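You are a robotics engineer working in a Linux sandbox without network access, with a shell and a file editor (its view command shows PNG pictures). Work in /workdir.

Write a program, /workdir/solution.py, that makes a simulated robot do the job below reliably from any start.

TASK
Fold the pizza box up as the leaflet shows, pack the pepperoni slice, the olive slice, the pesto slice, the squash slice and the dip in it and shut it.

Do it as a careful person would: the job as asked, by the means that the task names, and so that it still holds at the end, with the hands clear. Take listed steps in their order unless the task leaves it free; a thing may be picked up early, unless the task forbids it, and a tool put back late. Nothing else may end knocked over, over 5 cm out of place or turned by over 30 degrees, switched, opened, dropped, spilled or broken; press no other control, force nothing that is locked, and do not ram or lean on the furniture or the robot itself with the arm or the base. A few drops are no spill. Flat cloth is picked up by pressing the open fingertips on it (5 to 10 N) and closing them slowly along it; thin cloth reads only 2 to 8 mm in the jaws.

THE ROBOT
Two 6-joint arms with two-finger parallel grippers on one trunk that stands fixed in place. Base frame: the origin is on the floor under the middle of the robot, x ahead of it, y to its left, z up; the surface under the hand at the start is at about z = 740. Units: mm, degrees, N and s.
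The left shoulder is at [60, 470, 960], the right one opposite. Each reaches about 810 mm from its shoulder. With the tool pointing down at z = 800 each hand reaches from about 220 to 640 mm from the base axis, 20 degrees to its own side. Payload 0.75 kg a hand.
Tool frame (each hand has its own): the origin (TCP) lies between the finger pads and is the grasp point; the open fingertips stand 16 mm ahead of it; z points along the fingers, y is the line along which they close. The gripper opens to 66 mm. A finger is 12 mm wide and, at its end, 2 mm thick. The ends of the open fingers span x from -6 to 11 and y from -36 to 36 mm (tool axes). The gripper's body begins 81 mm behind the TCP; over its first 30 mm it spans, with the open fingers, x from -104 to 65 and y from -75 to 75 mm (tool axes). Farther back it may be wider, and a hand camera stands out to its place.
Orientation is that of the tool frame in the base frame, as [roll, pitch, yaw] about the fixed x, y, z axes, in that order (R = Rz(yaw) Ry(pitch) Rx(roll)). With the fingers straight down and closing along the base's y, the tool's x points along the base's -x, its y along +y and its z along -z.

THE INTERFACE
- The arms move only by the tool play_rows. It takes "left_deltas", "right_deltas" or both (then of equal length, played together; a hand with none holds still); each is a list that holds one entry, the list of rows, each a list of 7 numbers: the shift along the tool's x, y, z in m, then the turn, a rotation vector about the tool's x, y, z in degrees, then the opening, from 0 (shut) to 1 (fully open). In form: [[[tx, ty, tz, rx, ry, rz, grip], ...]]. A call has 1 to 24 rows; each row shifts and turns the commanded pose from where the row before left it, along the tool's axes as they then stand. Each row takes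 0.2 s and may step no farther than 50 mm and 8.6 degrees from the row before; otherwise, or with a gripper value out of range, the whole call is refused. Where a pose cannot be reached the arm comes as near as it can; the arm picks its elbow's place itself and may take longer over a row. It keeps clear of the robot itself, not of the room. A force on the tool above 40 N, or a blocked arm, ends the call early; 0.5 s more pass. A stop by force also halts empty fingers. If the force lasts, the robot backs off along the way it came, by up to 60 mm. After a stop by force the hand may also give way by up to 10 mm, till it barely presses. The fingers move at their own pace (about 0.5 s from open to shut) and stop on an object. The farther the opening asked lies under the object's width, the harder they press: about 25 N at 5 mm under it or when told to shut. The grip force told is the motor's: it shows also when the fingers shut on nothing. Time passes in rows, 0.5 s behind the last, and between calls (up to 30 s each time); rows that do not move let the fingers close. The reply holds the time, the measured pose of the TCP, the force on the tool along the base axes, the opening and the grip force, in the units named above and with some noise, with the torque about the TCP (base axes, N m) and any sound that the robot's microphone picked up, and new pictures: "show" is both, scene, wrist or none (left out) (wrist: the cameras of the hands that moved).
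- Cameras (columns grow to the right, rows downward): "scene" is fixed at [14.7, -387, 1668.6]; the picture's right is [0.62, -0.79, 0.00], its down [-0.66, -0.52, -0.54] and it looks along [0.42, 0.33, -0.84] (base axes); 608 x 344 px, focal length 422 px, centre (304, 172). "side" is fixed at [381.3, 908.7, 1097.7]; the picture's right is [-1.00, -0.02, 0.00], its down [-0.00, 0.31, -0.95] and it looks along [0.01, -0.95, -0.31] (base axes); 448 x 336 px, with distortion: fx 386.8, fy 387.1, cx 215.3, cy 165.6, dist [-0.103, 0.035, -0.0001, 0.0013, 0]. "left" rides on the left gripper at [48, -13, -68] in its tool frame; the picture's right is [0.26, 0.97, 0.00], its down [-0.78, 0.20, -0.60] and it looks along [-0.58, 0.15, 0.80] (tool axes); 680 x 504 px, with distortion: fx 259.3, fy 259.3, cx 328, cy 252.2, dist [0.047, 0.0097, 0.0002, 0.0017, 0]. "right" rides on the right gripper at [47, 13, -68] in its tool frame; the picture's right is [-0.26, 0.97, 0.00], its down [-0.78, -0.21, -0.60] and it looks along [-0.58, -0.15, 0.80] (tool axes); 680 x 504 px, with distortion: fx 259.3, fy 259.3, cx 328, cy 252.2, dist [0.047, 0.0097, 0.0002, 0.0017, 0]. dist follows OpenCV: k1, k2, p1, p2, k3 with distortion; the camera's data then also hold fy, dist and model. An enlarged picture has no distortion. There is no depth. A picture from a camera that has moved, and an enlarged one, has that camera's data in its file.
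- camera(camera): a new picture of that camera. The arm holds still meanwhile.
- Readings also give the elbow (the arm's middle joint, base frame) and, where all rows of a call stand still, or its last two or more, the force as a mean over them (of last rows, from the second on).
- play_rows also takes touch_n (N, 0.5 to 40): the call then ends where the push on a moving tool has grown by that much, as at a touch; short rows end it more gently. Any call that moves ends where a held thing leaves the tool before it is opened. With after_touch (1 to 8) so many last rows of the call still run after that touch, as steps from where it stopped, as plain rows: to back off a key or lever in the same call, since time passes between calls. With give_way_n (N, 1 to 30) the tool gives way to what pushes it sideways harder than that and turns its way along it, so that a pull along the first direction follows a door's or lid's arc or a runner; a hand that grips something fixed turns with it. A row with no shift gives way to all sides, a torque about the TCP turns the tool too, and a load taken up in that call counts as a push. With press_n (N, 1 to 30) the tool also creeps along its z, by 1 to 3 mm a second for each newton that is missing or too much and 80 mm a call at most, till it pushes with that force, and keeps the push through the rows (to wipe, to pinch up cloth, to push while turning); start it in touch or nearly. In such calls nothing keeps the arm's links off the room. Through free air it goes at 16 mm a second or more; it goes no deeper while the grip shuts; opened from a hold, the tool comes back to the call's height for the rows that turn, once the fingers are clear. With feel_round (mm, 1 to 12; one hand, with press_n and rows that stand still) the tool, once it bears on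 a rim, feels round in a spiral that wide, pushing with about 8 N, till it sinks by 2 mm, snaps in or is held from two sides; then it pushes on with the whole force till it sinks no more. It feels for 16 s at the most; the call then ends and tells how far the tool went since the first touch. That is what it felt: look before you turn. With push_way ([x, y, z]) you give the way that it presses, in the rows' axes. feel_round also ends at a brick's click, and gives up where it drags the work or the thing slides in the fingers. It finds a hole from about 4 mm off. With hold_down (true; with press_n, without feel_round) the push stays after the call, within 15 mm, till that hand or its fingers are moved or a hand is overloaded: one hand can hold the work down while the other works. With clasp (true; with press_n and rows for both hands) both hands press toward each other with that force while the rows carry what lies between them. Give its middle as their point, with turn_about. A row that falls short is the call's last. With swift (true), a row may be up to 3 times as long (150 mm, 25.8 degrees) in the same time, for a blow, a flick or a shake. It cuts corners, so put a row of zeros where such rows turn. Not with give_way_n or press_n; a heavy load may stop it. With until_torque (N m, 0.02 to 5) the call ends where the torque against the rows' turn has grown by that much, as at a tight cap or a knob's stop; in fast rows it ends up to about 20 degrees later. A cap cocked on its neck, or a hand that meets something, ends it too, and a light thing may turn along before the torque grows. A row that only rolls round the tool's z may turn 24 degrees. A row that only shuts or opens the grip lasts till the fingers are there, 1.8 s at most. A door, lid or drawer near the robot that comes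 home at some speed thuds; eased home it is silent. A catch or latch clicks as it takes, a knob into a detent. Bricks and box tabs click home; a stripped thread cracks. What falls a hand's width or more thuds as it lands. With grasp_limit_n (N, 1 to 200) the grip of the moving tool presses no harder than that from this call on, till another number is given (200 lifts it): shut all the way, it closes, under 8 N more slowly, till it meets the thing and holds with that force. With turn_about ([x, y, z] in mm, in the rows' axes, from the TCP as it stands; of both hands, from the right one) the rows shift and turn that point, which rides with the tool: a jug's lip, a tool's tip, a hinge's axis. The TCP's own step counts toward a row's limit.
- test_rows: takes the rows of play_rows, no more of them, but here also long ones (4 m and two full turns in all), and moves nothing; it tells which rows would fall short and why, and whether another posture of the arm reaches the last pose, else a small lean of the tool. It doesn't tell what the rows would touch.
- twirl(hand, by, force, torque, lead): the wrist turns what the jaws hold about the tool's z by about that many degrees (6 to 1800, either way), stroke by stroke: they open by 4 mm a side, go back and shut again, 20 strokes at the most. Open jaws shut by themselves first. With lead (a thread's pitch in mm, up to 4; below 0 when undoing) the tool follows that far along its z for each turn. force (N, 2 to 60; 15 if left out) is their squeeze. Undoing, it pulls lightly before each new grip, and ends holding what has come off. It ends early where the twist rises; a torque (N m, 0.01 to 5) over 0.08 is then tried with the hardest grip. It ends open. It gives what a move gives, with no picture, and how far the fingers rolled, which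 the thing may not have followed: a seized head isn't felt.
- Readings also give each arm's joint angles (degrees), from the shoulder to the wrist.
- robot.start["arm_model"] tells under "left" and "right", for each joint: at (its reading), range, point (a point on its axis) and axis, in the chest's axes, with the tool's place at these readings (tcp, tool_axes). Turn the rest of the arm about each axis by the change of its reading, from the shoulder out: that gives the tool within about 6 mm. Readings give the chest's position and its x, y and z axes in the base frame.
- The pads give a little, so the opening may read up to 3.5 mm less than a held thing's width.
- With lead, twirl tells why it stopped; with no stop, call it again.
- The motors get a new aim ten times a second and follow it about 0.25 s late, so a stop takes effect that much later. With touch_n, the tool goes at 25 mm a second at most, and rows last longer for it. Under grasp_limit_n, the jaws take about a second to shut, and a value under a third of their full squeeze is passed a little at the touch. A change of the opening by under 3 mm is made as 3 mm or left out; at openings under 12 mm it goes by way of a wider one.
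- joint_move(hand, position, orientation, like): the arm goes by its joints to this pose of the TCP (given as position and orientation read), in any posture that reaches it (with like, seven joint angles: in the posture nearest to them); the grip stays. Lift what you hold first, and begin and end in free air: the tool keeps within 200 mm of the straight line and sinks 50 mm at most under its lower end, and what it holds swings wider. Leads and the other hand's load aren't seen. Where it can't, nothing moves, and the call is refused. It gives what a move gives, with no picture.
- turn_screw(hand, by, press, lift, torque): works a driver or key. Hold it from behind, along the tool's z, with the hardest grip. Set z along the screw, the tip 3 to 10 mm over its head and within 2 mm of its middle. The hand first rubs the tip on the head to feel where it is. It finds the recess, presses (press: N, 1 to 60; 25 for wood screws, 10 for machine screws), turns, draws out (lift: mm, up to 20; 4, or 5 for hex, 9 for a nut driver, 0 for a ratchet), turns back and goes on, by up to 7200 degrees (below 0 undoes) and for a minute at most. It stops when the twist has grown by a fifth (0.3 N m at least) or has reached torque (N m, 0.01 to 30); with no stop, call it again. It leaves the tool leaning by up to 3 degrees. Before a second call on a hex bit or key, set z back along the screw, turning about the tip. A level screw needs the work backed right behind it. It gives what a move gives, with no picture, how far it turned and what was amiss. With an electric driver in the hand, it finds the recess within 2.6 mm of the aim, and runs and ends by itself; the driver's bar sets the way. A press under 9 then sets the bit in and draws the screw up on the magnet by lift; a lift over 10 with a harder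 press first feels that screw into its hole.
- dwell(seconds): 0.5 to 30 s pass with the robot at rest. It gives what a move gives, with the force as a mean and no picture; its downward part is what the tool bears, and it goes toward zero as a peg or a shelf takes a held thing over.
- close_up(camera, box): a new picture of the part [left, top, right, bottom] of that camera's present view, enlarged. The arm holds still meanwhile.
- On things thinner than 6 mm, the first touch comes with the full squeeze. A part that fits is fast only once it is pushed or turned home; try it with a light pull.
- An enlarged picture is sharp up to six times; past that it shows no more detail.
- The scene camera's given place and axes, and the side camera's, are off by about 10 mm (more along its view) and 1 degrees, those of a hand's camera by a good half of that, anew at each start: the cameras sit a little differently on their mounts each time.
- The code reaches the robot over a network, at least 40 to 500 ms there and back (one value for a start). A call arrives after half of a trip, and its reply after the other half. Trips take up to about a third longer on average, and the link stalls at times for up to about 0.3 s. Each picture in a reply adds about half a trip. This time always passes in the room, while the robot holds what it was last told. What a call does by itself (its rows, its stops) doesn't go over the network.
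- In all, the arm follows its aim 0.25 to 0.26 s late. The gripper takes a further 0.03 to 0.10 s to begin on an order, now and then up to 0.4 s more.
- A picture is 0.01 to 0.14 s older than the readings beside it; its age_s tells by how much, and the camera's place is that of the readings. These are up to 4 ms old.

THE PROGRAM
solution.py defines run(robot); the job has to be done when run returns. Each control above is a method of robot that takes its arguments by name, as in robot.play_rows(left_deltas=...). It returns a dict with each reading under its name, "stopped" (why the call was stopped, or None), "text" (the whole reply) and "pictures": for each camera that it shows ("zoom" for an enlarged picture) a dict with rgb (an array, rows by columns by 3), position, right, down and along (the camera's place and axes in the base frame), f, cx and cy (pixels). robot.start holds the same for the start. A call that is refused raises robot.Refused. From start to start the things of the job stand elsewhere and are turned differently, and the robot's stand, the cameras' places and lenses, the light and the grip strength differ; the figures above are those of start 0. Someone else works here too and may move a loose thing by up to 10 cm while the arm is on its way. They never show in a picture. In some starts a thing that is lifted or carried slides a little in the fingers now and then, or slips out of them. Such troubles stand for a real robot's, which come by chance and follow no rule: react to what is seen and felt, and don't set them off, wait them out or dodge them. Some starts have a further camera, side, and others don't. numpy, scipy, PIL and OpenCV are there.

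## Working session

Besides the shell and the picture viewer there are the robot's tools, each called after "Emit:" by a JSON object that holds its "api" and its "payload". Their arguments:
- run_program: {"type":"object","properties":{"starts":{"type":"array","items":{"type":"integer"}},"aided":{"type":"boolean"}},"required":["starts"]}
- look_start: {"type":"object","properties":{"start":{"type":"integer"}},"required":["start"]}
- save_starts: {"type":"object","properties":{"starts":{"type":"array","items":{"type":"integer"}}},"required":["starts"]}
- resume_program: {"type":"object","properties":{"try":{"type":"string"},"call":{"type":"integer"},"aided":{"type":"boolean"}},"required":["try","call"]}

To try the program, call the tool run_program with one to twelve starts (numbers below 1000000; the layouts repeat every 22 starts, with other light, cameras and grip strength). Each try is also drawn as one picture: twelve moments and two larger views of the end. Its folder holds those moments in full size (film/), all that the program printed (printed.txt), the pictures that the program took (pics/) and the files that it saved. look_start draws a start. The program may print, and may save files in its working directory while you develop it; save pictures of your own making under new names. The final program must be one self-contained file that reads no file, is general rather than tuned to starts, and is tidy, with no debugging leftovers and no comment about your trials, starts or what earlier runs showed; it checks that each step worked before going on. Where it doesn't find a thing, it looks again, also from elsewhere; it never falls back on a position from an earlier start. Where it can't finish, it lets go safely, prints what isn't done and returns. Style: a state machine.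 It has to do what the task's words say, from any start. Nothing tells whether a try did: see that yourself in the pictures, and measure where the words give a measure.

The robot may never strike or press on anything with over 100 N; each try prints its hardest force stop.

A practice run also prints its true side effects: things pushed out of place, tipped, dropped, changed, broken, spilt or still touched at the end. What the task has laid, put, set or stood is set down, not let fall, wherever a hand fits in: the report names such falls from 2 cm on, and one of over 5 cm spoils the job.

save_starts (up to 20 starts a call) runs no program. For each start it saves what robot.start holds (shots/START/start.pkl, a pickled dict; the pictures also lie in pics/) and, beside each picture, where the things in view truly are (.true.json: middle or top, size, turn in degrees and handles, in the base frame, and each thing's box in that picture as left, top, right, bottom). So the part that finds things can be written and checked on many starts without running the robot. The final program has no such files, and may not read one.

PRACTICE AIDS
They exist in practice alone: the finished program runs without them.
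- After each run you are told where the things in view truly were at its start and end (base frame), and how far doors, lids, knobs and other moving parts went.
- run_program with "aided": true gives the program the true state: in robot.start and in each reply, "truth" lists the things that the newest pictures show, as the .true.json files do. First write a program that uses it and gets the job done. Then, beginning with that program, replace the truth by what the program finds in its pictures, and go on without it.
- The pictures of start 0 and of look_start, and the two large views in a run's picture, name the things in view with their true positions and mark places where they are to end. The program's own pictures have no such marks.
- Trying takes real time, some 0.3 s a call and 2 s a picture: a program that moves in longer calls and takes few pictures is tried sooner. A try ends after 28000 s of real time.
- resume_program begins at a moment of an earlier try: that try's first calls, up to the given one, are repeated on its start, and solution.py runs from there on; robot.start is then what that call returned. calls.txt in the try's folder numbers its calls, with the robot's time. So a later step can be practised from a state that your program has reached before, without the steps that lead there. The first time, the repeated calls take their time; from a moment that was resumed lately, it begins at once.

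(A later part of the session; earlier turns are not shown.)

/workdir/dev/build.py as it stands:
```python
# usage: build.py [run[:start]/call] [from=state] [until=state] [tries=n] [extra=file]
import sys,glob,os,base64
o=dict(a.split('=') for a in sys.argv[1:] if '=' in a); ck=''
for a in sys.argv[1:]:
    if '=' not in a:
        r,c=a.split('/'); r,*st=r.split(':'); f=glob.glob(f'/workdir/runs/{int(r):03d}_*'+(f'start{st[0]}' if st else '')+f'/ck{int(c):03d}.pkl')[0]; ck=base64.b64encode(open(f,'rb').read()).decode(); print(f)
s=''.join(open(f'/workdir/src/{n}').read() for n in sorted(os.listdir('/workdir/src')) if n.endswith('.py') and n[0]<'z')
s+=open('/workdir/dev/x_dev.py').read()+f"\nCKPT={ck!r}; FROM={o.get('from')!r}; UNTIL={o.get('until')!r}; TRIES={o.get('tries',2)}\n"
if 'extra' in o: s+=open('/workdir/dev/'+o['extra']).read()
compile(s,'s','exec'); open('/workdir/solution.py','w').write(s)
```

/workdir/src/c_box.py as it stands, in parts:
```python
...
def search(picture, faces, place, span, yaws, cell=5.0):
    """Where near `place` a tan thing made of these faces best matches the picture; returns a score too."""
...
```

Emit:
{"api": "resume_program", "payload": {"try": "067_start112", "call": 363, "aided": true}}

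```text
start 112: the program ran to its end; ended at 1096 s after 167 calls; force stops 0; side effects: none; picture: runs/068_start112/film.png
truly, at the start (base frame, mm): pizza box middle [412.0, 39.0, 741.0], turned -30.0 degrees; pepperoni slice middle [354.0, -247.0, 759.0], turned -102.0 degrees; pizza box inside top [412.0, 40.0, 742.0], turned -30.0 degrees; olive slice middle [339.0, -336.0, 759.0], turned -101.0 degrees; pesto slice middle [461.0, -265.0, 759.0], turned -97.0 degrees; squash slice middle [446.0, -354.0, 759.0], turned -101.0 degrees; dip middle [554.0, -327.0, 760.0], turned -100.0 degrees; serving board middle [450.0, -309.0, 745.0], turned -100.0 degrees; pizza box left front ear middle [250.0, -10.0, 741.0], turned to -0.0 degrees (shut 90.0, open 0.0); pizza box front wall middle [352.0, -66.0, 741.0], turned to -0.0 degrees (shut 90.0, open 0.0); pizza box wall top middle [338.0, -91.0, 741.0], turned to -0.0 degrees (shut 90.0, open 0.0); pizza box left side middle [310.0, 96.0, 741.0], turned to 0.0 degrees (shut 90.0, open 0.0); pizza box inner wall middle [324.0, -115.0, 741.0], turned to 0.0 degrees (shut 90.0, open 0.0); pizza box right front ear middle [453.0, -125.0, 741.0], turned to -0.0 degrees (shut 90.0, open 0.0); pizza box left back ear middle [370.0, 201.0, 741.0], turned to 0.0 degrees (shut 90.0, open 0.0); pizza box right side middle [513.0, -19.0, 741.0], turned to 0.0 degrees (shut 90.0, open 0.0)
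truly, at the end (base frame, mm): pizza box middle [399.0, -80.0, 741.0], turned 2.0 degrees; pepperoni slice middle [357.0, -23.0, 751.0], turned -88.0 degrees; pizza box inside top [399.0, -79.0, 742.0], turned 2.0 degrees; olive slice middle [359.0, -135.0, 751.0], turned -88.0 degrees; pesto slice middle [438.0, -20.0, 751.0], turned -89.0 degrees; squash slice middle [446.0, -129.0, 751.0], turned -83.0 degrees; dip middle [399.0, -78.0, 753.0], turned 173.0 degrees; pizza box wall top middle [403.0, -173.0, 792.0], turned to 92.1 degrees (shut 90.0, open 0.0); serving board middle [450.0, -309.0, 745.0], turned -100.0 degrees; pizza box left front ear middle [341.0, -176.0, 766.0], turned to 89.6 degrees (shut 90.0, open 0.0); pizza box front wall middle [403.0, -176.0, 767.0], turned to 89.5 degrees (shut 90.0, open 0.0); pizza box lid flap middle [403.0, -166.0, 774.0], turned to 88.2 degrees (shut 90.0, open 0.0); pizza box inner wall middle [403.0, -170.0, 767.0], turned to 87.1 degrees (shut 90.0, open 0.0); pizza box right front ear middle [465.0, -171.0, 767.0], turned to 89.6 degrees (shut 90.0, open 0.0); pizza box left lid wing middle [311.0, -81.0, 773.0], turned to 88.7 degrees (shut 90.0, open 0.0); pizza box lid middle [399.0, -74.0, 793.0], turned to 91.4 degrees (shut 90.0, open 0.0)
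truly, parts that move: pizza box left front ear turns from 90 (shut) to 0 (open) degrees: -0 at the start, -13.9 to 167.1 on the way, 89.6 at the end; pizza box front wall turns from 90 (shut) to 0 (open) degrees: -0 at the start, -0.1 to 90.7 on the way, 89.5 at the end; pizza box wall top turns from 90 (shut) to 0 (open) degrees: -0 at the start, -0.1 to 92.1 on the way, 92.1 at the end; pizza box left side turns from 90 (shut) to 0 (open) degrees: 0 at the start, 0 to 142.6 on the way, 90.7 at the end; pizza box inner wall turns from 90 (shut) to 0 (open) degrees: 0 at the start, 0 to 109.7 on the way, 87.1 at the end; pizza box right front ear turns from 90 (shut) to 0 (open) degrees: -0 at the start, -0.9 to 167.7 on the way, 89.6 at the end; pizza box left back ear turns from 90 (shut) to 0 (open) degrees: 0 at the start, -13.9 to 165.7 on the way, 89.7 at the end; pizza box right side turns from 90 (shut) to 0 (open) degrees: 0 at the start, 0 to 135.9 on the way, 89.5 at the end
calls 530 lf=88.2 nfe=89.6 wt=92.1 ng=88.7 lid=91.4 fw=89.5 iw=87.1 fg=90.1 ns=90.7 ffe=89.6 nbe=89.7 fs=89.5 bw=25.9 fbe=89.5
```

```bash
cd /workdir; python3 dev/sm.py 68; grep -E "food pep|TEXT|TROUBLE|edges|gripped|set " runs/068_start112/log.txt | sed -E 's/np.float64\((-?[0-9]+\.[0-9])[0-9]*\)/\1/g; s/\| (nfe|ns|fw|wt|nbe).*//' | cut -c1-150 | head -24
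```

```text
start112 pep:20 oli:22 pes:23 squ:22 make:30r2 dip:23 shut:27
[367]  food pepperoni slice 0.27 [ 352.7 -247.9  750. ] -12 | T [354.0, -247.0, 759.0] -102.0 0
[369]  food pepperoni slice 0.11 [ 352.9 -247.2  750. ] -11 | T [354.0, -247.0, 759.0] -102.0 0
[371]  food pepperoni slice 0.09 [ 352.9 -247.2  750. ] -12 | T [354.0, -247.0, 759.0] -102.0 0
[373]   gripped [ 354.7 -245.3  754.4] miss [ 1.2  2.  -0.1] gap 45.5 2.9 F [-2. -2.  6.] | lf=71.2 nfe=89.6 wt=91.3 fw=89.5 iw=87.9 ns=90.8 ffe=89.6 
[375]  food pepperoni slice 0.34 [-0.7  0.7 -0. ] 1 | T [342.0, -46.0, 818.0] -88.0 1
[380]   set [353.3 -43.7 747.8] miss [0.3 1.4 1.6] gap 45.5 2.7 F [-7. -9.  5.] 
[383]  food pepperoni slice 0.18 [356.3 -42.4 742.4] 3 | T [355.0, -42.0, 751.0] -88.0 0
[395]   gripped [ 339.4 -335.8  754.7] miss [1.4 0.4 0.2] gap 49.2 5.0 F [-0.  0.  5.] | lf=71.2 nfe=89.6 wt=91.3 ng=88.6 lid=-1.3 fw=89.5 iw=87.9 ffe
[402]   set [ 354.9 -117.6  746.9] miss [ 0.5 -0.   0.7] gap 49.2 5.2 F [-5. -5.  5.] | lf=71.2 nfe=89.6 wt=91.3 fw=89.5 iw=87.9 ns=90.8 ffe=89.6 nbe=
[418]   gripped [ 460.1 -265.2  753.7] miss [ 1.2  0.2 -0.8] gap 45.8 2.7 F [-3.  0.  3.] | lf=71.2 nfe=89.6 wt=91.3 fw=89.5 iw=87.9 ns=90.8 ffe=89.6 
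[425]   set [432.8 -37.2 750.8] miss [0.6 3.2 4.5] gap 43.5 5.3 F [-12. -13.   8.] 
[441]   gripped [ 447.1 -353.5  755. ] miss [1.9 0.7 0.5] gap 52.0 2.7 F [-5. -1.  4.] | lf=71.2 nfe=89.6 wt=91.3 ng=88.6 lid=-1.3 fw=89.5 iw=87.9 ffe
[447]   set [ 439.8 -113.8  747.6] miss [0.  0.1 1.5] gap 52.0 2.8 F [-8. -9.  5.] | lf=71.2 nfe=89.6 wt=91.3 fw=89.5 iw=87.9 ns=90.8 ffe=89.6 fs=89.4
[454]  food pepperoni slice 0.22 [355.6 -42.5 742.4] 3 | T [355.0, -42.0, 751.0] -88.0 0
[454] edges [12.3, -11.4]
[466]  food pepperoni slice 0.23 [356.7 -23.7 742.4] 3 | T [356.0, -23.0, 751.0] -88.0 0
[466] edges [31.0, -29.3]
[468] edges [13.8, -10.0]
[480] edges [31.2, -28.3]
[493]   gripped [ 553.4 -324.8  754.9] miss [2.  1.2 0.4] gap 47.5 4.3 F [-4. -0.  3.] | lf=71.1 wt=91.2 ng=88.6 lid=-1.4 fw=89.5 iw=87.9 ffe=89.6 fs=
[500]   set [396.7 -78.1 748.4] miss [-1.2  1.5  2. ] gap 47.5 3.8 F [0. 2. 7.] 
```

```bash
cd /workdir/dev; python3 build.py tries=5
```

```text
(no output)
```

Emit:
{"api": "run_program", "payload": {"starts": [135,137,138,141,142,145,147,153], "aided": true}}

```text
start 135: the program ran to its end; ended at 1057 s after 524 calls; force stops 0; side effects: none; picture: runs/069_start135/film.png
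truly, at the start (base frame, mm): pizza box middle [412.0, 37.0, 741.0], turned 38.0 degrees; pepperoni slice middle [337.0, -290.0, 759.0], turned -86.0 degrees; pizza box inside top [411.0, 38.0, 742.0], turned 38.0 degrees; olive slice middle [347.0, -379.0, 759.0], turned -85.0 degrees; pesto slice middle [445.0, -279.0, 759.0], turned -81.0 degrees; squash slice middle [454.0, -368.0, 759.0], turned -85.0 degrees; dip middle [551.0, -313.0, 760.0], turned -84.0 degrees; pizza box left side middle [321.0, -36.0, 741.0], turned to 0.0 degrees (shut 90.0, open 0.0); pizza box left back ear middle [246.0, 59.0, 741.0], turned to 0.0 degrees (shut 90.0, open 0.0); serving board middle [446.0, -324.0, 745.0], turned -84.0 degrees; pizza box back wall middle [337.0, 132.0, 741.0], turned to -0.0 degrees (shut 90.0, open 0.0); pizza box left front ear middle [397.0, -131.0, 741.0], turned to -0.0 degrees (shut 90.0, open 0.0); pizza box left lid wing middle [178.0, 159.0, 741.0], turned to 0.0 degrees (shut 90.0, open 0.0); pizza box front wall middle [487.0, -58.0, 741.0], turned to -0.0 degrees (shut 90.0, open 0.0); pizza box lid middle [265.0, 223.0, 741.0], turned to 0.0 degrees (shut 90.0, open 0.0); pizza box wall top middle [505.0, -80.0, 741.0], turned to -0.0 degrees (shut 90.0, open 0.0)
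truly, at the end (base frame, mm): pizza box middle [398.0, -80.0, 741.0], turned 2.0 degrees; pepperoni slice middle [355.0, -22.0, 751.0], turned -90.0 degrees; pizza box inside top [398.0, -78.0, 742.0], turned 2.0 degrees; olive slice middle [361.0, -135.0, 751.0], turned -86.0 degrees; pesto slice middle [436.0, -20.0, 751.0], turned -91.0 degrees; squash slice middle [444.0, -131.0, 751.0], turned -83.0 degrees; dip middle [400.0, -75.0, 753.0], turned -171.0 degrees; serving board middle [446.0, -324.0, 745.0], turned -84.0 degrees; pizza box wall top middle [402.0, -173.0, 792.0], turned to 91.7 degrees (shut 90.0, open 0.0); pizza box left front ear middle [340.0, -175.0, 767.0], turned to 89.6 degrees (shut 90.0, open 0.0); pizza box front wall middle [402.0, -176.0, 767.0], turned to 89.5 degrees (shut 90.0, open 0.0); pizza box inner wall middle [402.0, -170.0, 767.0], turned to 87.4 degrees (shut 90.0, open 0.0); pizza box lid flap middle [402.0, -166.0, 764.0], turned to 85.6 degrees (shut 90.0, open 0.0); pizza box right front ear middle [464.0, -170.0, 767.0], turned to 89.6 degrees (shut 90.0, open 0.0); pizza box left side middle [307.0, -84.0, 767.0], turned to 89.5 degrees (shut 90.0, open 0.0); pizza box left lid wing middle [311.0, -80.0, 768.0], turned to 89.0 degrees (shut 90.0, open 0.0)
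truly, parts that move: pizza box left side turns from 90 (shut) to 0 (open) degrees: 0 at the start, 0 to 138.3 on the way, 89.5 at the end; pizza box left back ear turns from 90 (shut) to 0 (open) degrees: 0 at the start, -4.9 to 168.6 on the way, 89.6 at the end; pizza box back wall turns from 90 (shut) to 0 (open) degrees: -0 at the start, -1.1 to 87.7 on the way, 87.7 at the end; pizza box left front ear turns from 90 (shut) to 0 (open) degrees: -0 at the start, -4.9 to 168.6 on the way, 89.6 at the end; pizza box left lid wing turns from 90 (shut) to 0 (open) degrees: 0 at the start, 0 to 172 on the way, 89 at the end; pizza box front wall turns from 90 (shut) to 0 (open) degrees: -0 at the start, -0.1 to 90.8 on the way, 89.5 at the end; pizza box lid turns from 90 (shut) to 0 (open) degrees: 0 at the start, -1.3 to 94.2 on the way, 94.2 at the end; pizza box wall top turns from 90 (shut) to 0 (open) degrees: -0 at the start, -0.2 to 91.8 on the way, 91.7 at the end
calls 524 ns=89.5 nbe=89.6 bw=87.7 nfe=89.6 ng=89 fw=89.5 lid=94.2 wt=91.7 iw=87.4 fbe=89.5 fs=89.5 fg=90.2 lf=85.6 ffe=89.6

start 137: the program ran to its end; ended at 1128 s after 562 calls; force stops 0; side effects: none; picture: runs/069_start137/film.png
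truly, at the start (base frame, mm): pizza box middle [408.0, 18.0, 741.0], turned -8.0 degrees; pepperoni slice middle [353.0, -253.0, 759.0], turned -100.0 degrees; pizza box inside top [409.0, 19.0, 742.0], turned -8.0 degrees; olive slice middle [340.0, -342.0, 759.0], turned -99.0 degrees; pesto slice middle [460.0, -268.0, 759.0], turned -95.0 degrees; squash slice middle [447.0, -357.0, 759.0], turned -99.0 degrees; dip middle [555.0, -326.0, 760.0], turned -98.0 degrees; pizza box left side middle [293.0, 34.0, 741.0], turned to 0.0 degrees (shut 90.0, open 0.0); pizza box left front ear middle [277.0, -87.0, 741.0], turned to -0.0 degrees (shut 90.0, open 0.0); pizza box front wall middle [392.0, -102.0, 741.0], turned to -0.0 degrees (shut 90.0, open 0.0); pizza box wall top middle [388.0, -130.0, 741.0], turned to -0.0 degrees (shut 90.0, open 0.0); pizza box left back ear middle [309.0, 153.0, 741.0], turned to 0.0 degrees (shut 90.0, open 0.0); pizza box inner wall middle [385.0, -157.0, 741.0], turned to 0.0 degrees (shut 90.0, open 0.0); pizza box back wall middle [425.0, 138.0, 741.0], turned to -0.0 degrees (shut 90.0, open 0.0); serving board middle [451.0, -312.0, 745.0], turned -98.0 degrees; pizza box right side middle [524.0, 2.0, 741.0], turned to 0.0 degrees (shut 90.0, open 0.0)
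truly, at the end (base frame, mm): pizza box middle [406.0, -80.0, 741.0], turned 0.0 degrees; pepperoni slice middle [363.0, -20.0, 751.0], turned -91.0 degrees; pizza box inside top [406.0, -79.0, 742.0], turned 0.0 degrees; olive slice middle [366.0, -134.0, 751.0], turned -89.0 degrees; pesto slice middle [446.0, -22.0, 751.0], turned -94.0 degrees; squash slice middle [446.0, -132.0, 751.0], turned -87.0 degrees; dip middle [407.0, -78.0, 753.0], turned 172.0 degrees; pizza box wall top middle [406.0, -173.0, 792.0], turned to 93.4 degrees (shut 90.0, open 0.0); serving board middle [451.0, -312.0, 745.0], turned -98.0 degrees; pizza box left front ear middle [343.0, -173.0, 767.0], turned to 89.6 degrees (shut 90.0, open 0.0); pizza box front wall middle [406.0, -176.0, 767.0], turned to 89.5 degrees (shut 90.0, open 0.0); pizza box inner wall middle [406.0, -170.0, 767.0], turned to 85.7 degrees (shut 90.0, open 0.0); pizza box lid flap middle [406.0, -166.0, 764.0], turned to 85.5 degrees (shut 90.0, open 0.0); pizza box right front ear middle [468.0, -174.0, 767.0], turned to 89.6 degrees (shut 90.0, open 0.0); pizza box left side middle [315.0, -80.0, 767.0], turned to 89.6 degrees (shut 90.0, open 0.0); pizza box lid middle [406.0, -74.0, 789.0], turned to 94.3 degrees (shut 90.0, open 0.0)
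truly, parts that move: pizza box left side turns from 90 (shut) to 0 (open) degrees: 0 at the start, 0 to 138.4 on the way, 89.6 at the end; pizza box left front ear turns from 90 (shut) to 0 (open) degrees: -0 at the start, -5.3 to 168.4 on the way, 89.6 at the end; pizza box front wall turns from 90 (shut) to 0 (open) degrees: -0 at the start, -0.1 to 92.9 on the way, 89.5 at the end; pizza box wall top turns from 90 (shut) to 0 (open) degrees: -0 at the start, -0.1 to 93.5 on the way, 93.4 at the end; pizza box left back ear turns from 90 (shut) to 0 (open) degrees: 0 at the start, -5.3 to 168.6 on the way, 89.5 at the end; pizza box inner wall turns from 90 (shut) to 0 (open) degrees: 0 at the start, 0 to 109.5 on the way, 85.7 at the end; pizza box back wall turns from 90 (shut) to 0 (open) degrees: -0 at the start, -0.8 to 26.6 on the way, 26 at the end; pizza box right side turns from 90 (shut) to 0 (open) degrees: 0 at the start, 0 to 138 on the way, 89.6 at the end
calls 562 ns=89.6 nfe=89.6 fw=89.5 wt=93.4 nbe=89.5 iw=85.7 bw=26 fs=89.6 ffe=89.6 ng=89.4 lid=94.3 fbe=89.4 fg=89.7 lf=85.5

start 138: the program ran to its end; ended at 1229 s after 590 calls; force stops 0; side effects: none; picture: runs/069_start138/film.png
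truly, at the start (base frame, mm): pizza box middle [366.0, 38.0, 741.0], turned 2.0 degrees; pepperoni slice middle [312.0, -312.0, 759.0], turned -89.0 degrees; pizza box inside top [366.0, 39.0, 742.0], turned 2.0 degrees; olive slice middle [317.0, -402.0, 759.0], turned -88.0 degrees; pesto slice middle [419.0, -306.0, 759.0], turned -84.0 degrees; squash slice middle [425.0, -396.0, 759.0], turned -88.0 degrees; dip middle [524.0, -345.0, 760.0], turned -87.0 degrees; pizza box front wall middle [370.0, -83.0, 741.0], turned to -0.0 degrees (shut 90.0, open 0.0); pizza box wall top middle [371.0, -111.0, 741.0], turned to -0.0 degrees (shut 90.0, open 0.0); pizza box left side middle [249.0, 34.0, 741.0], turned to 0.0 degrees (shut 90.0, open 0.0); pizza box left front ear middle [254.0, -88.0, 741.0], turned to -0.0 degrees (shut 90.0, open 0.0); pizza box inner wall middle [372.0, -139.0, 741.0], turned to 0.0 degrees (shut 90.0, open 0.0); pizza box right side middle [482.0, 42.0, 741.0], turned to 0.0 degrees (shut 90.0, open 0.0); pizza box right front ear middle [486.0, -80.0, 741.0], turned to -0.0 degrees (shut 90.0, open 0.0); pizza box back wall middle [362.0, 159.0, 741.0], turned to -0.0 degrees (shut 90.0, open 0.0); pizza box left back ear middle [246.0, 154.0, 741.0], turned to 0.0 degrees (shut 90.0, open 0.0)
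truly, at the end (base frame, mm): pizza box middle [407.0, -71.0, 741.0], turned 0.0 degrees; pepperoni slice middle [368.0, -12.0, 751.0], turned -91.0 degrees; pizza box inside top [407.0, -69.0, 742.0], turned 0.0 degrees; olive slice middle [367.0, -122.0, 751.0], turned -87.0 degrees; pesto slice middle [449.0, -12.0, 751.0], turned -90.0 degrees; squash slice middle [451.0, -121.0, 751.0], turned -85.0 degrees; dip middle [409.0, -67.0, 753.0], turned -177.0 degrees; serving board middle [419.0, -351.0, 745.0], turned -87.0 degrees; pizza box wall top middle [408.0, -164.0, 792.0], turned to 91.6 degrees (shut 90.0, open 0.0); pizza box left front ear middle [346.0, -164.0, 767.0], turned to 89.6 degrees (shut 90.0, open 0.0); pizza box front wall middle [408.0, -166.0, 767.0], turned to 89.5 degrees (shut 90.0, open 0.0); pizza box inner wall middle [408.0, -160.0, 767.0], turned to 87.6 degrees (shut 90.0, open 0.0); pizza box lid flap middle [408.0, -156.0, 764.0], turned to 86.1 degrees (shut 90.0, open 0.0); pizza box right front ear middle [470.0, -163.0, 767.0], turned to 89.6 degrees (shut 90.0, open 0.0); pizza box left side middle [316.0, -71.0, 767.0], turned to 89.5 degrees (shut 90.0, open 0.0); pizza box lid middle [407.0, -65.0, 789.0], turned to 93.8 degrees (shut 90.0, open 0.0)
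truly, parts that move: pizza box front wall turns from 90 (shut) to 0 (open) degrees: -0 at the start, -0.1 to 90.8 on the way, 89.5 at the end; pizza box wall top turns from 90 (shut) to 0 (open) degrees: -0 at the start, -0.1 to 91.6 on the way, 91.6 at the end; pizza box left side turns from 90 (shut) to 0 (open) degrees: 0 at the start, 0 to 136.3 on the way, 89.5 at the end; pizza box left front ear turns from 90 (shut) to 0 (open) degrees: -0 at the start, -1.6 to 167.3 on the way, 89.6 at the end; pizza box inner wall turns from 90 (shut) to 0 (open) degrees: 0 at the start, 0 to 109.2 on the way, 87.6 at the end; pizza box right side turns from 90 (shut) to 0 (open) degrees: 0 at the start, 0 to 136.8 on the way, 89.5 at the end; pizza box right front ear turns from 90 (shut) to 0 (open) degrees: -0 at the start, -2.3 to 167 on the way, 89.6 at the end; pizza box back wall turns from 90 (shut) to 0 (open) degrees: -0 at the start, -1.1 to 27.6 on the way, 27.2 at the end
pack the pepperoni slice: the pepperoni slice has been moved
calls 590 fw=89.5 wt=91.6 ns=89.5 nfe=89.6 iw=87.6 fs=89.5 ffe=89.6 bw=27.2 nbe=90.1 fbe=89.5 lid=93.8 ng=89.1 fg=90.3 lf=86.1

start 141: the program ran to its end; ended at 1110 s after 535 calls; force stops 0; side effects: none; picture: runs/069_start141/film.png
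truly, at the start (base frame, mm): pizza box middle [372.0, -7.0, 741.0], turned 20.0 degrees; pepperoni slice middle [276.0, -283.0, 759.0], turned -88.0 degrees; pizza box inside top [371.0, -5.0, 742.0], turned 20.0 degrees; olive slice middle [284.0, -373.0, 759.0], turned -86.0 degrees; pesto slice middle [384.0, -274.0, 759.0], turned -83.0 degrees; squash slice middle [391.0, -364.0, 759.0], turned -87.0 degrees; dip middle [489.0, -311.0, 760.0], turned -85.0 degrees; pizza box left side middle [262.0, -47.0, 741.0], turned to 0.0 degrees (shut 90.0, open 0.0); pizza box left front ear middle [305.0, -162.0, 741.0], turned to -0.0 degrees (shut 90.0, open 0.0); pizza box left back ear middle [221.0, 66.0, 741.0], turned to 0.0 degrees (shut 90.0, open 0.0); pizza box front wall middle [414.0, -120.0, 741.0], turned to -0.0 degrees (shut 90.0, open 0.0); pizza box back wall middle [330.0, 107.0, 741.0], turned to -0.0 degrees (shut 90.0, open 0.0); pizza box wall top middle [423.0, -147.0, 741.0], turned to -0.0 degrees (shut 90.0, open 0.0); pizza box inner wall middle [433.0, -173.0, 741.0], turned to -0.0 degrees (shut 90.0, open 0.0); pizza box right side middle [481.0, 34.0, 741.0], turned to 0.0 degrees (shut 90.0, open 0.0); pizza box right front ear middle [523.0, -81.0, 741.0], turned to -0.0 degrees (shut 90.0, open 0.0)
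truly, at the end (base frame, mm): pizza box middle [411.0, -74.0, 741.0], turned 0.0 degrees; pepperoni slice middle [366.0, -15.0, 751.0], turned -90.0 degrees; pizza box inside top [411.0, -72.0, 742.0], turned 0.0 degrees; olive slice middle [372.0, -127.0, 751.0], turned -90.0 degrees; pesto slice middle [449.0, -18.0, 751.0], turned -93.0 degrees; squash slice middle [453.0, -130.0, 751.0], turned -86.0 degrees; dip middle [413.0, -71.0, 753.0], turned -174.0 degrees; serving board middle [385.0, -319.0, 745.0], turned -85.0 degrees; pizza box wall top middle [411.0, -167.0, 792.0], turned to 90.9 degrees (shut 90.0, open 0.0); pizza box left front ear middle [349.0, -166.0, 767.0], turned to 89.6 degrees (shut 90.0, open 0.0); pizza box front wall middle [411.0, -169.0, 767.0], turned to 89.4 degrees (shut 90.0, open 0.0); pizza box lid flap middle [411.0, -160.0, 772.0], turned to 87.9 degrees (shut 90.0, open 0.0); pizza box inner wall middle [411.0, -163.0, 767.0], turned to 88.3 degrees (shut 90.0, open 0.0); pizza box right front ear middle [473.0, -167.0, 767.0], turned to 89.6 degrees (shut 90.0, open 0.0); pizza box left lid wing middle [324.0, -71.0, 772.0], turned to 89.0 degrees (shut 90.0, open 0.0); pizza box left side middle [320.0, -73.0, 767.0], turned to 89.5 degrees (shut 90.0, open 0.0)
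truly, parts that move: pizza box left side turns from 90 (shut) to 0 (open) degrees: 0 at the start, 0 to 138.3 on the way, 89.5 at the end; pizza box left front ear turns from 90 (shut) to 0 (open) degrees: -0 at the start, -5.1 to 166.9 on the way, 89.6 at the end; pizza box left back ear turns from 90 (shut) to 0 (open) degrees: 0 at the start, -5.1 to 166.2 on the way, 91.7 at the end; pizza box front wall turns from 90 (shut) to 0 (open) degrees: -0 at the start, -0.1 to 90.6 on the way, 89.4 at the end; pizza box back wall turns from 90 (shut) to 0 (open) degrees: -0 at the start, -1.1 to 27.1 on the way, 26.6 at the end; pizza box wall top turns from 90 (shut) to 0 (open) degrees: -0 at the start, -0.1 to 91.1 on the way, 90.9 at the end; pizza box inner wall turns from 90 (shut) to 0 (open) degrees: -0 at the start, -0 to 109.4 on the way, 88.3 at the end; pizza box right side turns from 90 (shut) to 0 (open) degrees: 0 at the start, 0 to 137.4 on the way, 89.5 at the end
calls 535 ns=89.5 nfe=89.6 nbe=91.7 fw=89.4 bw=26.6 wt=90.9 iw=88.3 fs=89.5 ffe=89.6 lid=91.8 fbe=89.5 fg=90.2 ng=89 lf=87.9

start 142: the program ran to its end; ended at 1157 s after 584 calls; force stops 0; side effects: none; picture: runs/069_start142/film.png
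truly, at the start (base frame, mm): pizza box middle [381.0, 26.0, 741.0], turned 26.0 degrees; pepperoni slice middle [275.0, -267.0, 759.0], turned -90.0 degrees; pizza box inside top [380.0, 28.0, 742.0], turned 26.0 degrees; olive slice middle [278.0, -357.0, 759.0], turned -89.0 degrees; pesto slice middle [382.0, -263.0, 759.0], turned -85.0 degrees; squash slice middle [386.0, -353.0, 759.0], turned -89.0 degrees; dip middle [486.0, -304.0, 760.0], turned -88.0 degrees; pizza box left side middle [277.0, -26.0, 741.0], turned to 0.0 degrees (shut 90.0, open 0.0); pizza box left back ear middle [223.0, 82.0, 741.0], turned to 0.0 degrees (shut 90.0, open 0.0); pizza box left front ear middle [331.0, -135.0, 741.0], turned to -0.0 degrees (shut 90.0, open 0.0); pizza box back wall middle [327.0, 135.0, 741.0], turned to -0.0 degrees (shut 90.0, open 0.0); pizza box front wall middle [435.0, -82.0, 741.0], turned to -0.0 degrees (shut 90.0, open 0.0); pizza box wall top middle [448.0, -107.0, 741.0], turned to -0.0 degrees (shut 90.0, open 0.0); serving board middle [381.0, -308.0, 745.0], turned -88.0 degrees; pizza box inner wall middle [460.0, -132.0, 741.0], turned to -0.0 degrees (shut 90.0, open 0.0); pizza box right side middle [485.0, 78.0, 741.0], turned to 0.0 degrees (shut 90.0, open 0.0)
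truly, at the end (base frame, mm): pizza box middle [400.0, -84.0, 741.0], turned 1.0 degrees; pepperoni slice middle [362.0, -26.0, 751.0], turned -92.0 degrees; pizza box inside top [400.0, -82.0, 742.0], turned 1.0 degrees; olive slice middle [360.0, -139.0, 751.0], turned -91.0 degrees; pesto slice middle [442.0, -25.0, 751.0], turned -93.0 degrees; squash slice middle [443.0, -136.0, 751.0], turned -87.0 degrees; dip middle [402.0, -82.0, 753.0], turned -176.0 degrees; serving board middle [381.0, -308.0, 745.0], turned -88.0 degrees; pizza box wall top middle [402.0, -177.0, 792.0], turned to 89.1 degrees (shut 90.0, open 0.0); pizza box left front ear middle [340.0, -178.0, 767.0], turned to 89.6 degrees (shut 90.0, open 0.0); pizza box front wall middle [402.0, -180.0, 767.0], turned to 89.4 degrees (shut 90.0, open 0.0); pizza box inner wall middle [402.0, -174.0, 767.0], turned to 90.1 degrees (shut 90.0, open 0.0); pizza box lid flap middle [402.0, -170.0, 764.0], turned to 86.6 degrees (shut 90.0, open 0.0); pizza box right front ear middle [464.0, -176.0, 767.0], turned to 89.6 degrees (shut 90.0, open 0.0); pizza box left side middle [309.0, -85.0, 767.0], turned to 89.5 degrees (shut 90.0, open 0.0); pizza box left lid wing middle [313.0, -83.0, 768.0], turned to 89.3 degrees (shut 90.0, open 0.0)
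truly, parts that move: pizza box left side turns from 90 (shut) to 0 (open) degrees: 0 at the start, 0 to 137.7 on the way, 89.5 at the end; pizza box left back ear turns from 90 (shut) to 0 (open) degrees: 0 at the start, -3.8 to 167.7 on the way, 90.8 at the end; pizza box left front ear turns from 90 (shut) to 0 (open) degrees: -0 at the start, -3.8 to 166.4 on the way, 89.6 at the end; pizza box back wall turns from 90 (shut) to 0 (open) degrees: -0 at the start, -1.2 to 88.6 on the way, 88.6 at the end; pizza box front wall turns from 90 (shut) to 0 (open) degrees: -0 at the start, -0.1 to 93.3 on the way, 89.4 at the end; pizza box wall top turns from 90 (shut) to 0 (open) degrees: -0 at the start, -0.1 to 90.6 on the way, 89.1 at the end; pizza box inner wall turns from 90 (shut) to 0 (open) degrees: -0 at the start, -0 to 125.5 on the way, 90.1 at the end; pizza box right side turns from 90 (shut) to 0 (open) degrees: 0 at the start, 0 to 136.5 on the way, 89.2 at the end
pack the squash slice: a move was cut short: stopped in row 9 (right hand): the held thing left the too
calls 584 ns=89.5 nbe=90.8 nfe=89.6 bw=88.6 fw=89.4 wt=89.1 iw=90.1 fs=89.2 ng=89.3 fbe=89.4 lid=93.4 fg=90 lf=86.6 ffe=89.6

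start 145: the program ran to its end; ended at 1332 s after 622 calls; force stops 0; side effects: none; picture: runs/069_start145/film.png
truly, at the start (base frame, mm): pizza box middle [410.0, 12.0, 741.0], turned 11.0 degrees; pepperoni slice middle [334.0, -261.0, 759.0], turned -103.0 degrees; pizza box inside top [410.0, 14.0, 742.0], turned 11.0 degrees; olive slice middle [318.0, -350.0, 759.0], turned -101.0 degrees; pesto slice middle [441.0, -281.0, 759.0], turned -98.0 degrees; squash slice middle [424.0, -369.0, 759.0], turned -102.0 degrees; dip middle [533.0, -343.0, 760.0], turned -100.0 degrees; pizza box left side middle [296.0, -9.0, 741.0], turned to 0.0 degrees (shut 90.0, open 0.0); serving board middle [429.0, -324.0, 745.0], turned -100.0 degrees; pizza box left front ear middle [319.0, -129.0, 741.0], turned to -0.0 degrees (shut 90.0, open 0.0); pizza box front wall middle [433.0, -107.0, 741.0], turned to -0.0 degrees (shut 90.0, open 0.0); pizza box left back ear middle [274.0, 109.0, 741.0], turned to 0.0 degrees (shut 90.0, open 0.0); pizza box back wall middle [388.0, 131.0, 741.0], turned to -0.0 degrees (shut 90.0, open 0.0); pizza box wall top middle [438.0, -134.0, 741.0], turned to -0.0 degrees (shut 90.0, open 0.0); pizza box right side middle [525.0, 34.0, 741.0], turned to 0.0 degrees (shut 90.0, open 0.0); pizza box inner wall middle [443.0, -161.0, 741.0], turned to 0.0 degrees (shut 90.0, open 0.0)
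truly, at the end (base frame, mm): pizza box middle [405.0, -83.0, 741.0], turned 1.0 degrees; pepperoni slice middle [359.0, -24.0, 751.0], turned -88.0 degrees; pizza box inside top [405.0, -82.0, 742.0], turned 1.0 degrees; olive slice middle [367.0, -137.0, 751.0], turned -86.0 degrees; pesto slice middle [447.0, -24.0, 751.0], turned -91.0 degrees; squash slice middle [448.0, -132.0, 751.0], turned -87.0 degrees; dip middle [405.0, -80.0, 753.0], turned 171.0 degrees; serving board middle [429.0, -324.0, 745.0], turned -100.0 degrees; pizza box wall top middle [406.0, -176.0, 792.0], turned to 91.0 degrees (shut 90.0, open 0.0); pizza box left front ear middle [344.0, -177.0, 767.0], turned to 89.6 degrees (shut 90.0, open 0.0); pizza box front wall middle [406.0, -179.0, 767.0], turned to 89.4 degrees (shut 90.0, open 0.0); pizza box lid flap middle [406.0, -169.0, 773.0], turned to 87.9 degrees (shut 90.0, open 0.0); pizza box inner wall middle [406.0, -173.0, 767.0], turned to 88.2 degrees (shut 90.0, open 0.0); pizza box right front ear middle [469.0, -175.0, 767.0], turned to 89.6 degrees (shut 90.0, open 0.0); pizza box left lid wing middle [317.0, -82.0, 773.0], turned to 88.5 degrees (shut 90.0, open 0.0); pizza box lid middle [405.0, -77.0, 793.0], turned to 91.8 degrees (shut 90.0, open 0.0)
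truly, parts that move: pizza box left side turns from 90 (shut) to 0 (open) degrees: 0 at the start, 0 to 137.3 on the way, 89.6 at the end; pizza box left front ear turns from 90 (shut) to 0 (open) degrees: -0 at the start, -3.2 to 168.2 on the way, 89.6 at the end; pizza box front wall turns from 90 (shut) to 0 (open) degrees: -0 at the start, -0.1 to 93.4 on the way, 89.4 at the end; pizza box left back ear turns from 90 (shut) to 0 (open) degrees: 0 at the start, -3.2 to 167.7 on the way, 89.5 at the end; pizza box back wall turns from 90 (shut) to 0 (open) degrees: -0 at the start, -1.2 to 26.9 on the way, 26.5 at the end; pizza box wall top turns from 90 (shut) to 0 (open) degrees: -0 at the start, -0.2 to 91.9 on the way, 91 at the end; pizza box right side turns from 90 (shut) to 0 (open) degrees: 0 at the start, 0 to 136 on the way, 89.5 at the end; pizza box inner wall turns from 90 (shut) to 0 (open) degrees: 0 at the start, 0 to 110.6 on the way, 88.2 at the end
raise the front wall: a move was cut short: stopped in row 10 (right hand): the held thing left the to
raise the back wall: the box is not where it was
calls 622 ns=89.6 nfe=89.6 fw=89.4 nbe=89.5 bw=26.5 wt=91 fs=89.5 iw=88.2 ng=88.5 lid=91.8 fbe=89.4 fg=90.5 lf=87.9 ffe=89.6

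start 147: the program ran to its end; ended at 1221 s after 606 calls; force stops 0; side effects: none; picture: runs/069_start147/film.png
truly, at the start (base frame, mm): pizza box middle [402.0, 45.0, 741.0], turned -10.0 degrees; pepperoni slice middle [393.0, -254.0, 759.0], turned -106.0 degrees; pizza box inside top [403.0, 46.0, 742.0], turned -10.0 degrees; olive slice middle [371.0, -342.0, 759.0], turned -105.0 degrees; pesto slice middle [498.0, -280.0, 759.0], turned -101.0 degrees; squash slice middle [476.0, -367.0, 759.0], turned -105.0 degrees; dip middle [586.0, -348.0, 760.0], turned -104.0 degrees; pizza box left front ear middle [267.0, -55.0, 741.0], turned to -0.0 degrees (shut 90.0, open 0.0); pizza box left side middle [287.0, 65.0, 741.0], turned to 0.0 degrees (shut 90.0, open 0.0); pizza box front wall middle [381.0, -74.0, 741.0], turned to -0.0 degrees (shut 90.0, open 0.0); pizza box wall top middle [376.0, -102.0, 741.0], turned to -0.0 degrees (shut 90.0, open 0.0); pizza box inner wall middle [372.0, -129.0, 741.0], turned to 0.0 degrees (shut 90.0, open 0.0); pizza box left back ear middle [309.0, 183.0, 741.0], turned to 0.0 degrees (shut 90.0, open 0.0); pizza box right front ear middle [496.0, -95.0, 741.0], turned to -0.0 degrees (shut 90.0, open 0.0); pizza box back wall middle [423.0, 164.0, 741.0], turned to -0.0 degrees (shut 90.0, open 0.0); pizza box right side middle [517.0, 25.0, 741.0], turned to 0.0 degrees (shut 90.0, open 0.0)
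truly, at the end (base frame, mm): pizza box middle [405.0, -93.0, 741.0], turned 0.0 degrees; pepperoni slice middle [360.0, -34.0, 751.0], turned -90.0 degrees; pizza box inside top [405.0, -92.0, 742.0], turned 0.0 degrees; olive slice middle [367.0, -146.0, 751.0], turned -85.0 degrees; pesto slice middle [448.0, -35.0, 751.0], turned -95.0 degrees; squash slice middle [444.0, -145.0, 751.0], turned -88.0 degrees; dip middle [407.0, -91.0, 753.0], turned 167.0 degrees; pizza box wall top middle [405.0, -186.0, 792.0], turned to 93.0 degrees (shut 90.0, open 0.0); pizza box left front ear middle [343.0, -187.0, 767.0], turned to 89.6 degrees (shut 90.0, open 0.0); pizza box front wall middle [405.0, -189.0, 767.0], turned to 89.5 degrees (shut 90.0, open 0.0); pizza box inner wall middle [405.0, -183.0, 767.0], turned to 86.1 degrees (shut 90.0, open 0.0); pizza box lid flap middle [405.0, -179.0, 764.0], turned to 85.5 degrees (shut 90.0, open 0.0); serving board middle [484.0, -323.0, 745.0], turned -104.0 degrees; pizza box right front ear middle [467.0, -186.0, 767.0], turned to 89.6 degrees (shut 90.0, open 0.0); pizza box lid middle [405.0, -87.0, 789.0], turned to 94.3 degrees (shut 90.0, open 0.0); pizza box left side middle [313.0, -94.0, 767.0], turned to 89.5 degrees (shut 90.0, open 0.0)
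truly, parts that move: pizza box left front ear turns from 90 (shut) to 0 (open) degrees: -0 at the start, -15 to 167.7 on the way, 89.6 at the end; pizza box left side turns from 90 (shut) to 0 (open) degrees: 0 at the start, 0 to 143.1 on the way, 89.5 at the end; pizza box front wall turns from 90 (shut) to 0 (open) degrees: -0 at the start, -0.1 to 90.7 on the way, 89.5 at the end; pizza box wall top turns from 90 (shut) to 0 (open) degrees: -0 at the start, -0.2 to 93 on the way, 93 at the end; pizza box inner wall turns from 90 (shut) to 0 (open) degrees: 0 at the start, 0 to 109.1 on the way, 86.1 at the end; pizza box left back ear turns from 90 (shut) to 0 (open) degrees: 0 at the start, -15 to 167.4 on the way, 89.5 at the end; pizza box right front ear turns from 90 (shut) to 0 (open) degrees: -0 at the start, -2.3 to 166.8 on the way, 89.6 at the end; pizza box back wall turns from 90 (shut) to 0 (open) degrees: -0 at the start, -1.2 to 26.9 on the way, 26.4 at the end
calls 606 nfe=89.6 ns=89.5 fw=89.5 wt=93 iw=86.1 nbe=89.5 ffe=89.6 bw=26.4 fs=89.4 ng=88.9 lid=94.3 fbe=89.4 fg=91.8 lf=85.5

start 153: the program ran to its end; ended at 1264 s after 589 calls; force stops 0; side effects: none; picture: runs/069_start153/film.png
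truly, at the start (base frame, mm): pizza box middle [456.0, 9.0, 741.0], turned 5.0 degrees; pepperoni slice middle [283.0, -259.0, 759.0], turned -92.0 degrees; pizza box inside top [455.0, 10.0, 742.0], turned 5.0 degrees; olive slice middle [284.0, -349.0, 759.0], turned -90.0 degrees; pesto slice middle [391.0, -258.0, 759.0], turned -87.0 degrees; squash slice middle [392.0, -348.0, 759.0], turned -91.0 degrees; dip middle [493.0, -301.0, 760.0], turned -89.0 degrees; pizza box left side middle [339.0, -1.0, 741.0], turned to 0.0 degrees (shut 90.0, open 0.0); serving board middle [388.0, -303.0, 745.0], turned -89.0 degrees; pizza box left back ear middle [329.0, 119.0, 741.0], turned to 0.0 degrees (shut 90.0, open 0.0); pizza box left front ear middle [350.0, -123.0, 741.0], turned to -0.0 degrees (shut 90.0, open 0.0); pizza box back wall middle [445.0, 129.0, 741.0], turned to -0.0 degrees (shut 90.0, open 0.0); pizza box front wall middle [466.0, -112.0, 741.0], turned to -0.0 degrees (shut 90.0, open 0.0); pizza box wall top middle [469.0, -140.0, 741.0], turned to -0.0 degrees (shut 90.0, open 0.0); pizza box inner wall middle [471.0, -167.0, 741.0], turned to 0.0 degrees (shut 90.0, open 0.0); pizza box left lid wing middle [328.0, 240.0, 741.0], turned to 0.0 degrees (shut 90.0, open 0.0)
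truly, at the end (base frame, mm): pizza box middle [398.0, -80.0, 741.0], turned 2.0 degrees; pepperoni slice middle [349.0, -22.0, 751.0], turned -87.0 degrees; pizza box inside top [398.0, -79.0, 742.0], turned 2.0 degrees; olive slice middle [356.0, -136.0, 751.0], turned -88.0 degrees; pesto slice middle [438.0, -21.0, 751.0], turned -91.0 degrees; squash slice middle [438.0, -132.0, 751.0], turned -85.0 degrees; dip middle [398.0, -76.0, 753.0], turned -177.0 degrees; serving board middle [388.0, -303.0, 745.0], turned -89.0 degrees; pizza box wall top middle [402.0, -173.0, 792.0], turned to 91.1 degrees (shut 90.0, open 0.0); pizza box left front ear middle [340.0, -176.0, 766.0], turned to 89.6 degrees (shut 90.0, open 0.0); pizza box front wall middle [402.0, -176.0, 767.0], turned to 89.5 degrees (shut 90.0, open 0.0); pizza box inner wall middle [401.0, -170.0, 767.0], turned to 88.0 degrees (shut 90.0, open 0.0); pizza box lid flap middle [401.0, -166.0, 764.0], turned to 85.5 degrees (shut 90.0, open 0.0); pizza box right front ear middle [464.0, -170.0, 767.0], turned to 89.6 degrees (shut 90.0, open 0.0); pizza box left side middle [307.0, -84.0, 767.0], turned to 90.2 degrees (shut 90.0, open 0.0); pizza box left lid wing middle [311.0, -80.0, 768.0], turned to 90.3 degrees (shut 90.0, open 0.0)
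truly, parts that move: pizza box left side turns from 90 (shut) to 0 (open) degrees: 0 at the start, 0 to 142.4 on the way, 90.2 at the end; pizza box left back ear turns from 90 (shut) to 0 (open) degrees: 0 at the start, -13.5 to 168.8 on the way, 89.5 at the end; pizza box left front ear turns from 90 (shut) to 0 (open) degrees: -0 at the start, -13.5 to 166.8 on the way, 89.6 at the end; pizza box back wall turns from 90 (shut) to 0 (open) degrees: -0 at the start, -1.2 to 87.7 on the way, 87.7 at the end; pizza box front wall turns from 90 (shut) to 0 (open) degrees: -0 at the start, -0.1 to 91.4 on the way, 89.5 at the end; pizza box wall top turns from 90 (shut) to 0 (open) degrees: -0 at the start, -0.1 to 92.3 on the way, 91.1 at the end; pizza box inner wall turns from 90 (shut) to 0 (open) degrees: 0 at the start, -0.1 to 110.2 on the way, 88 at the end; pizza box left lid wing turns from 90 (shut) to 0 (open) degrees: 0 at the start, 0 to 172 on the way, 90.3 at the end
calls 589 ns=90.2 nbe=89.5 nfe=89.6 bw=87.7 fw=89.5 wt=91.1 iw=88 ng=90.3 lid=94.3 fbe=89.5 fg=92.2 lf=85.5 fs=89.4 ffe=89.6
```

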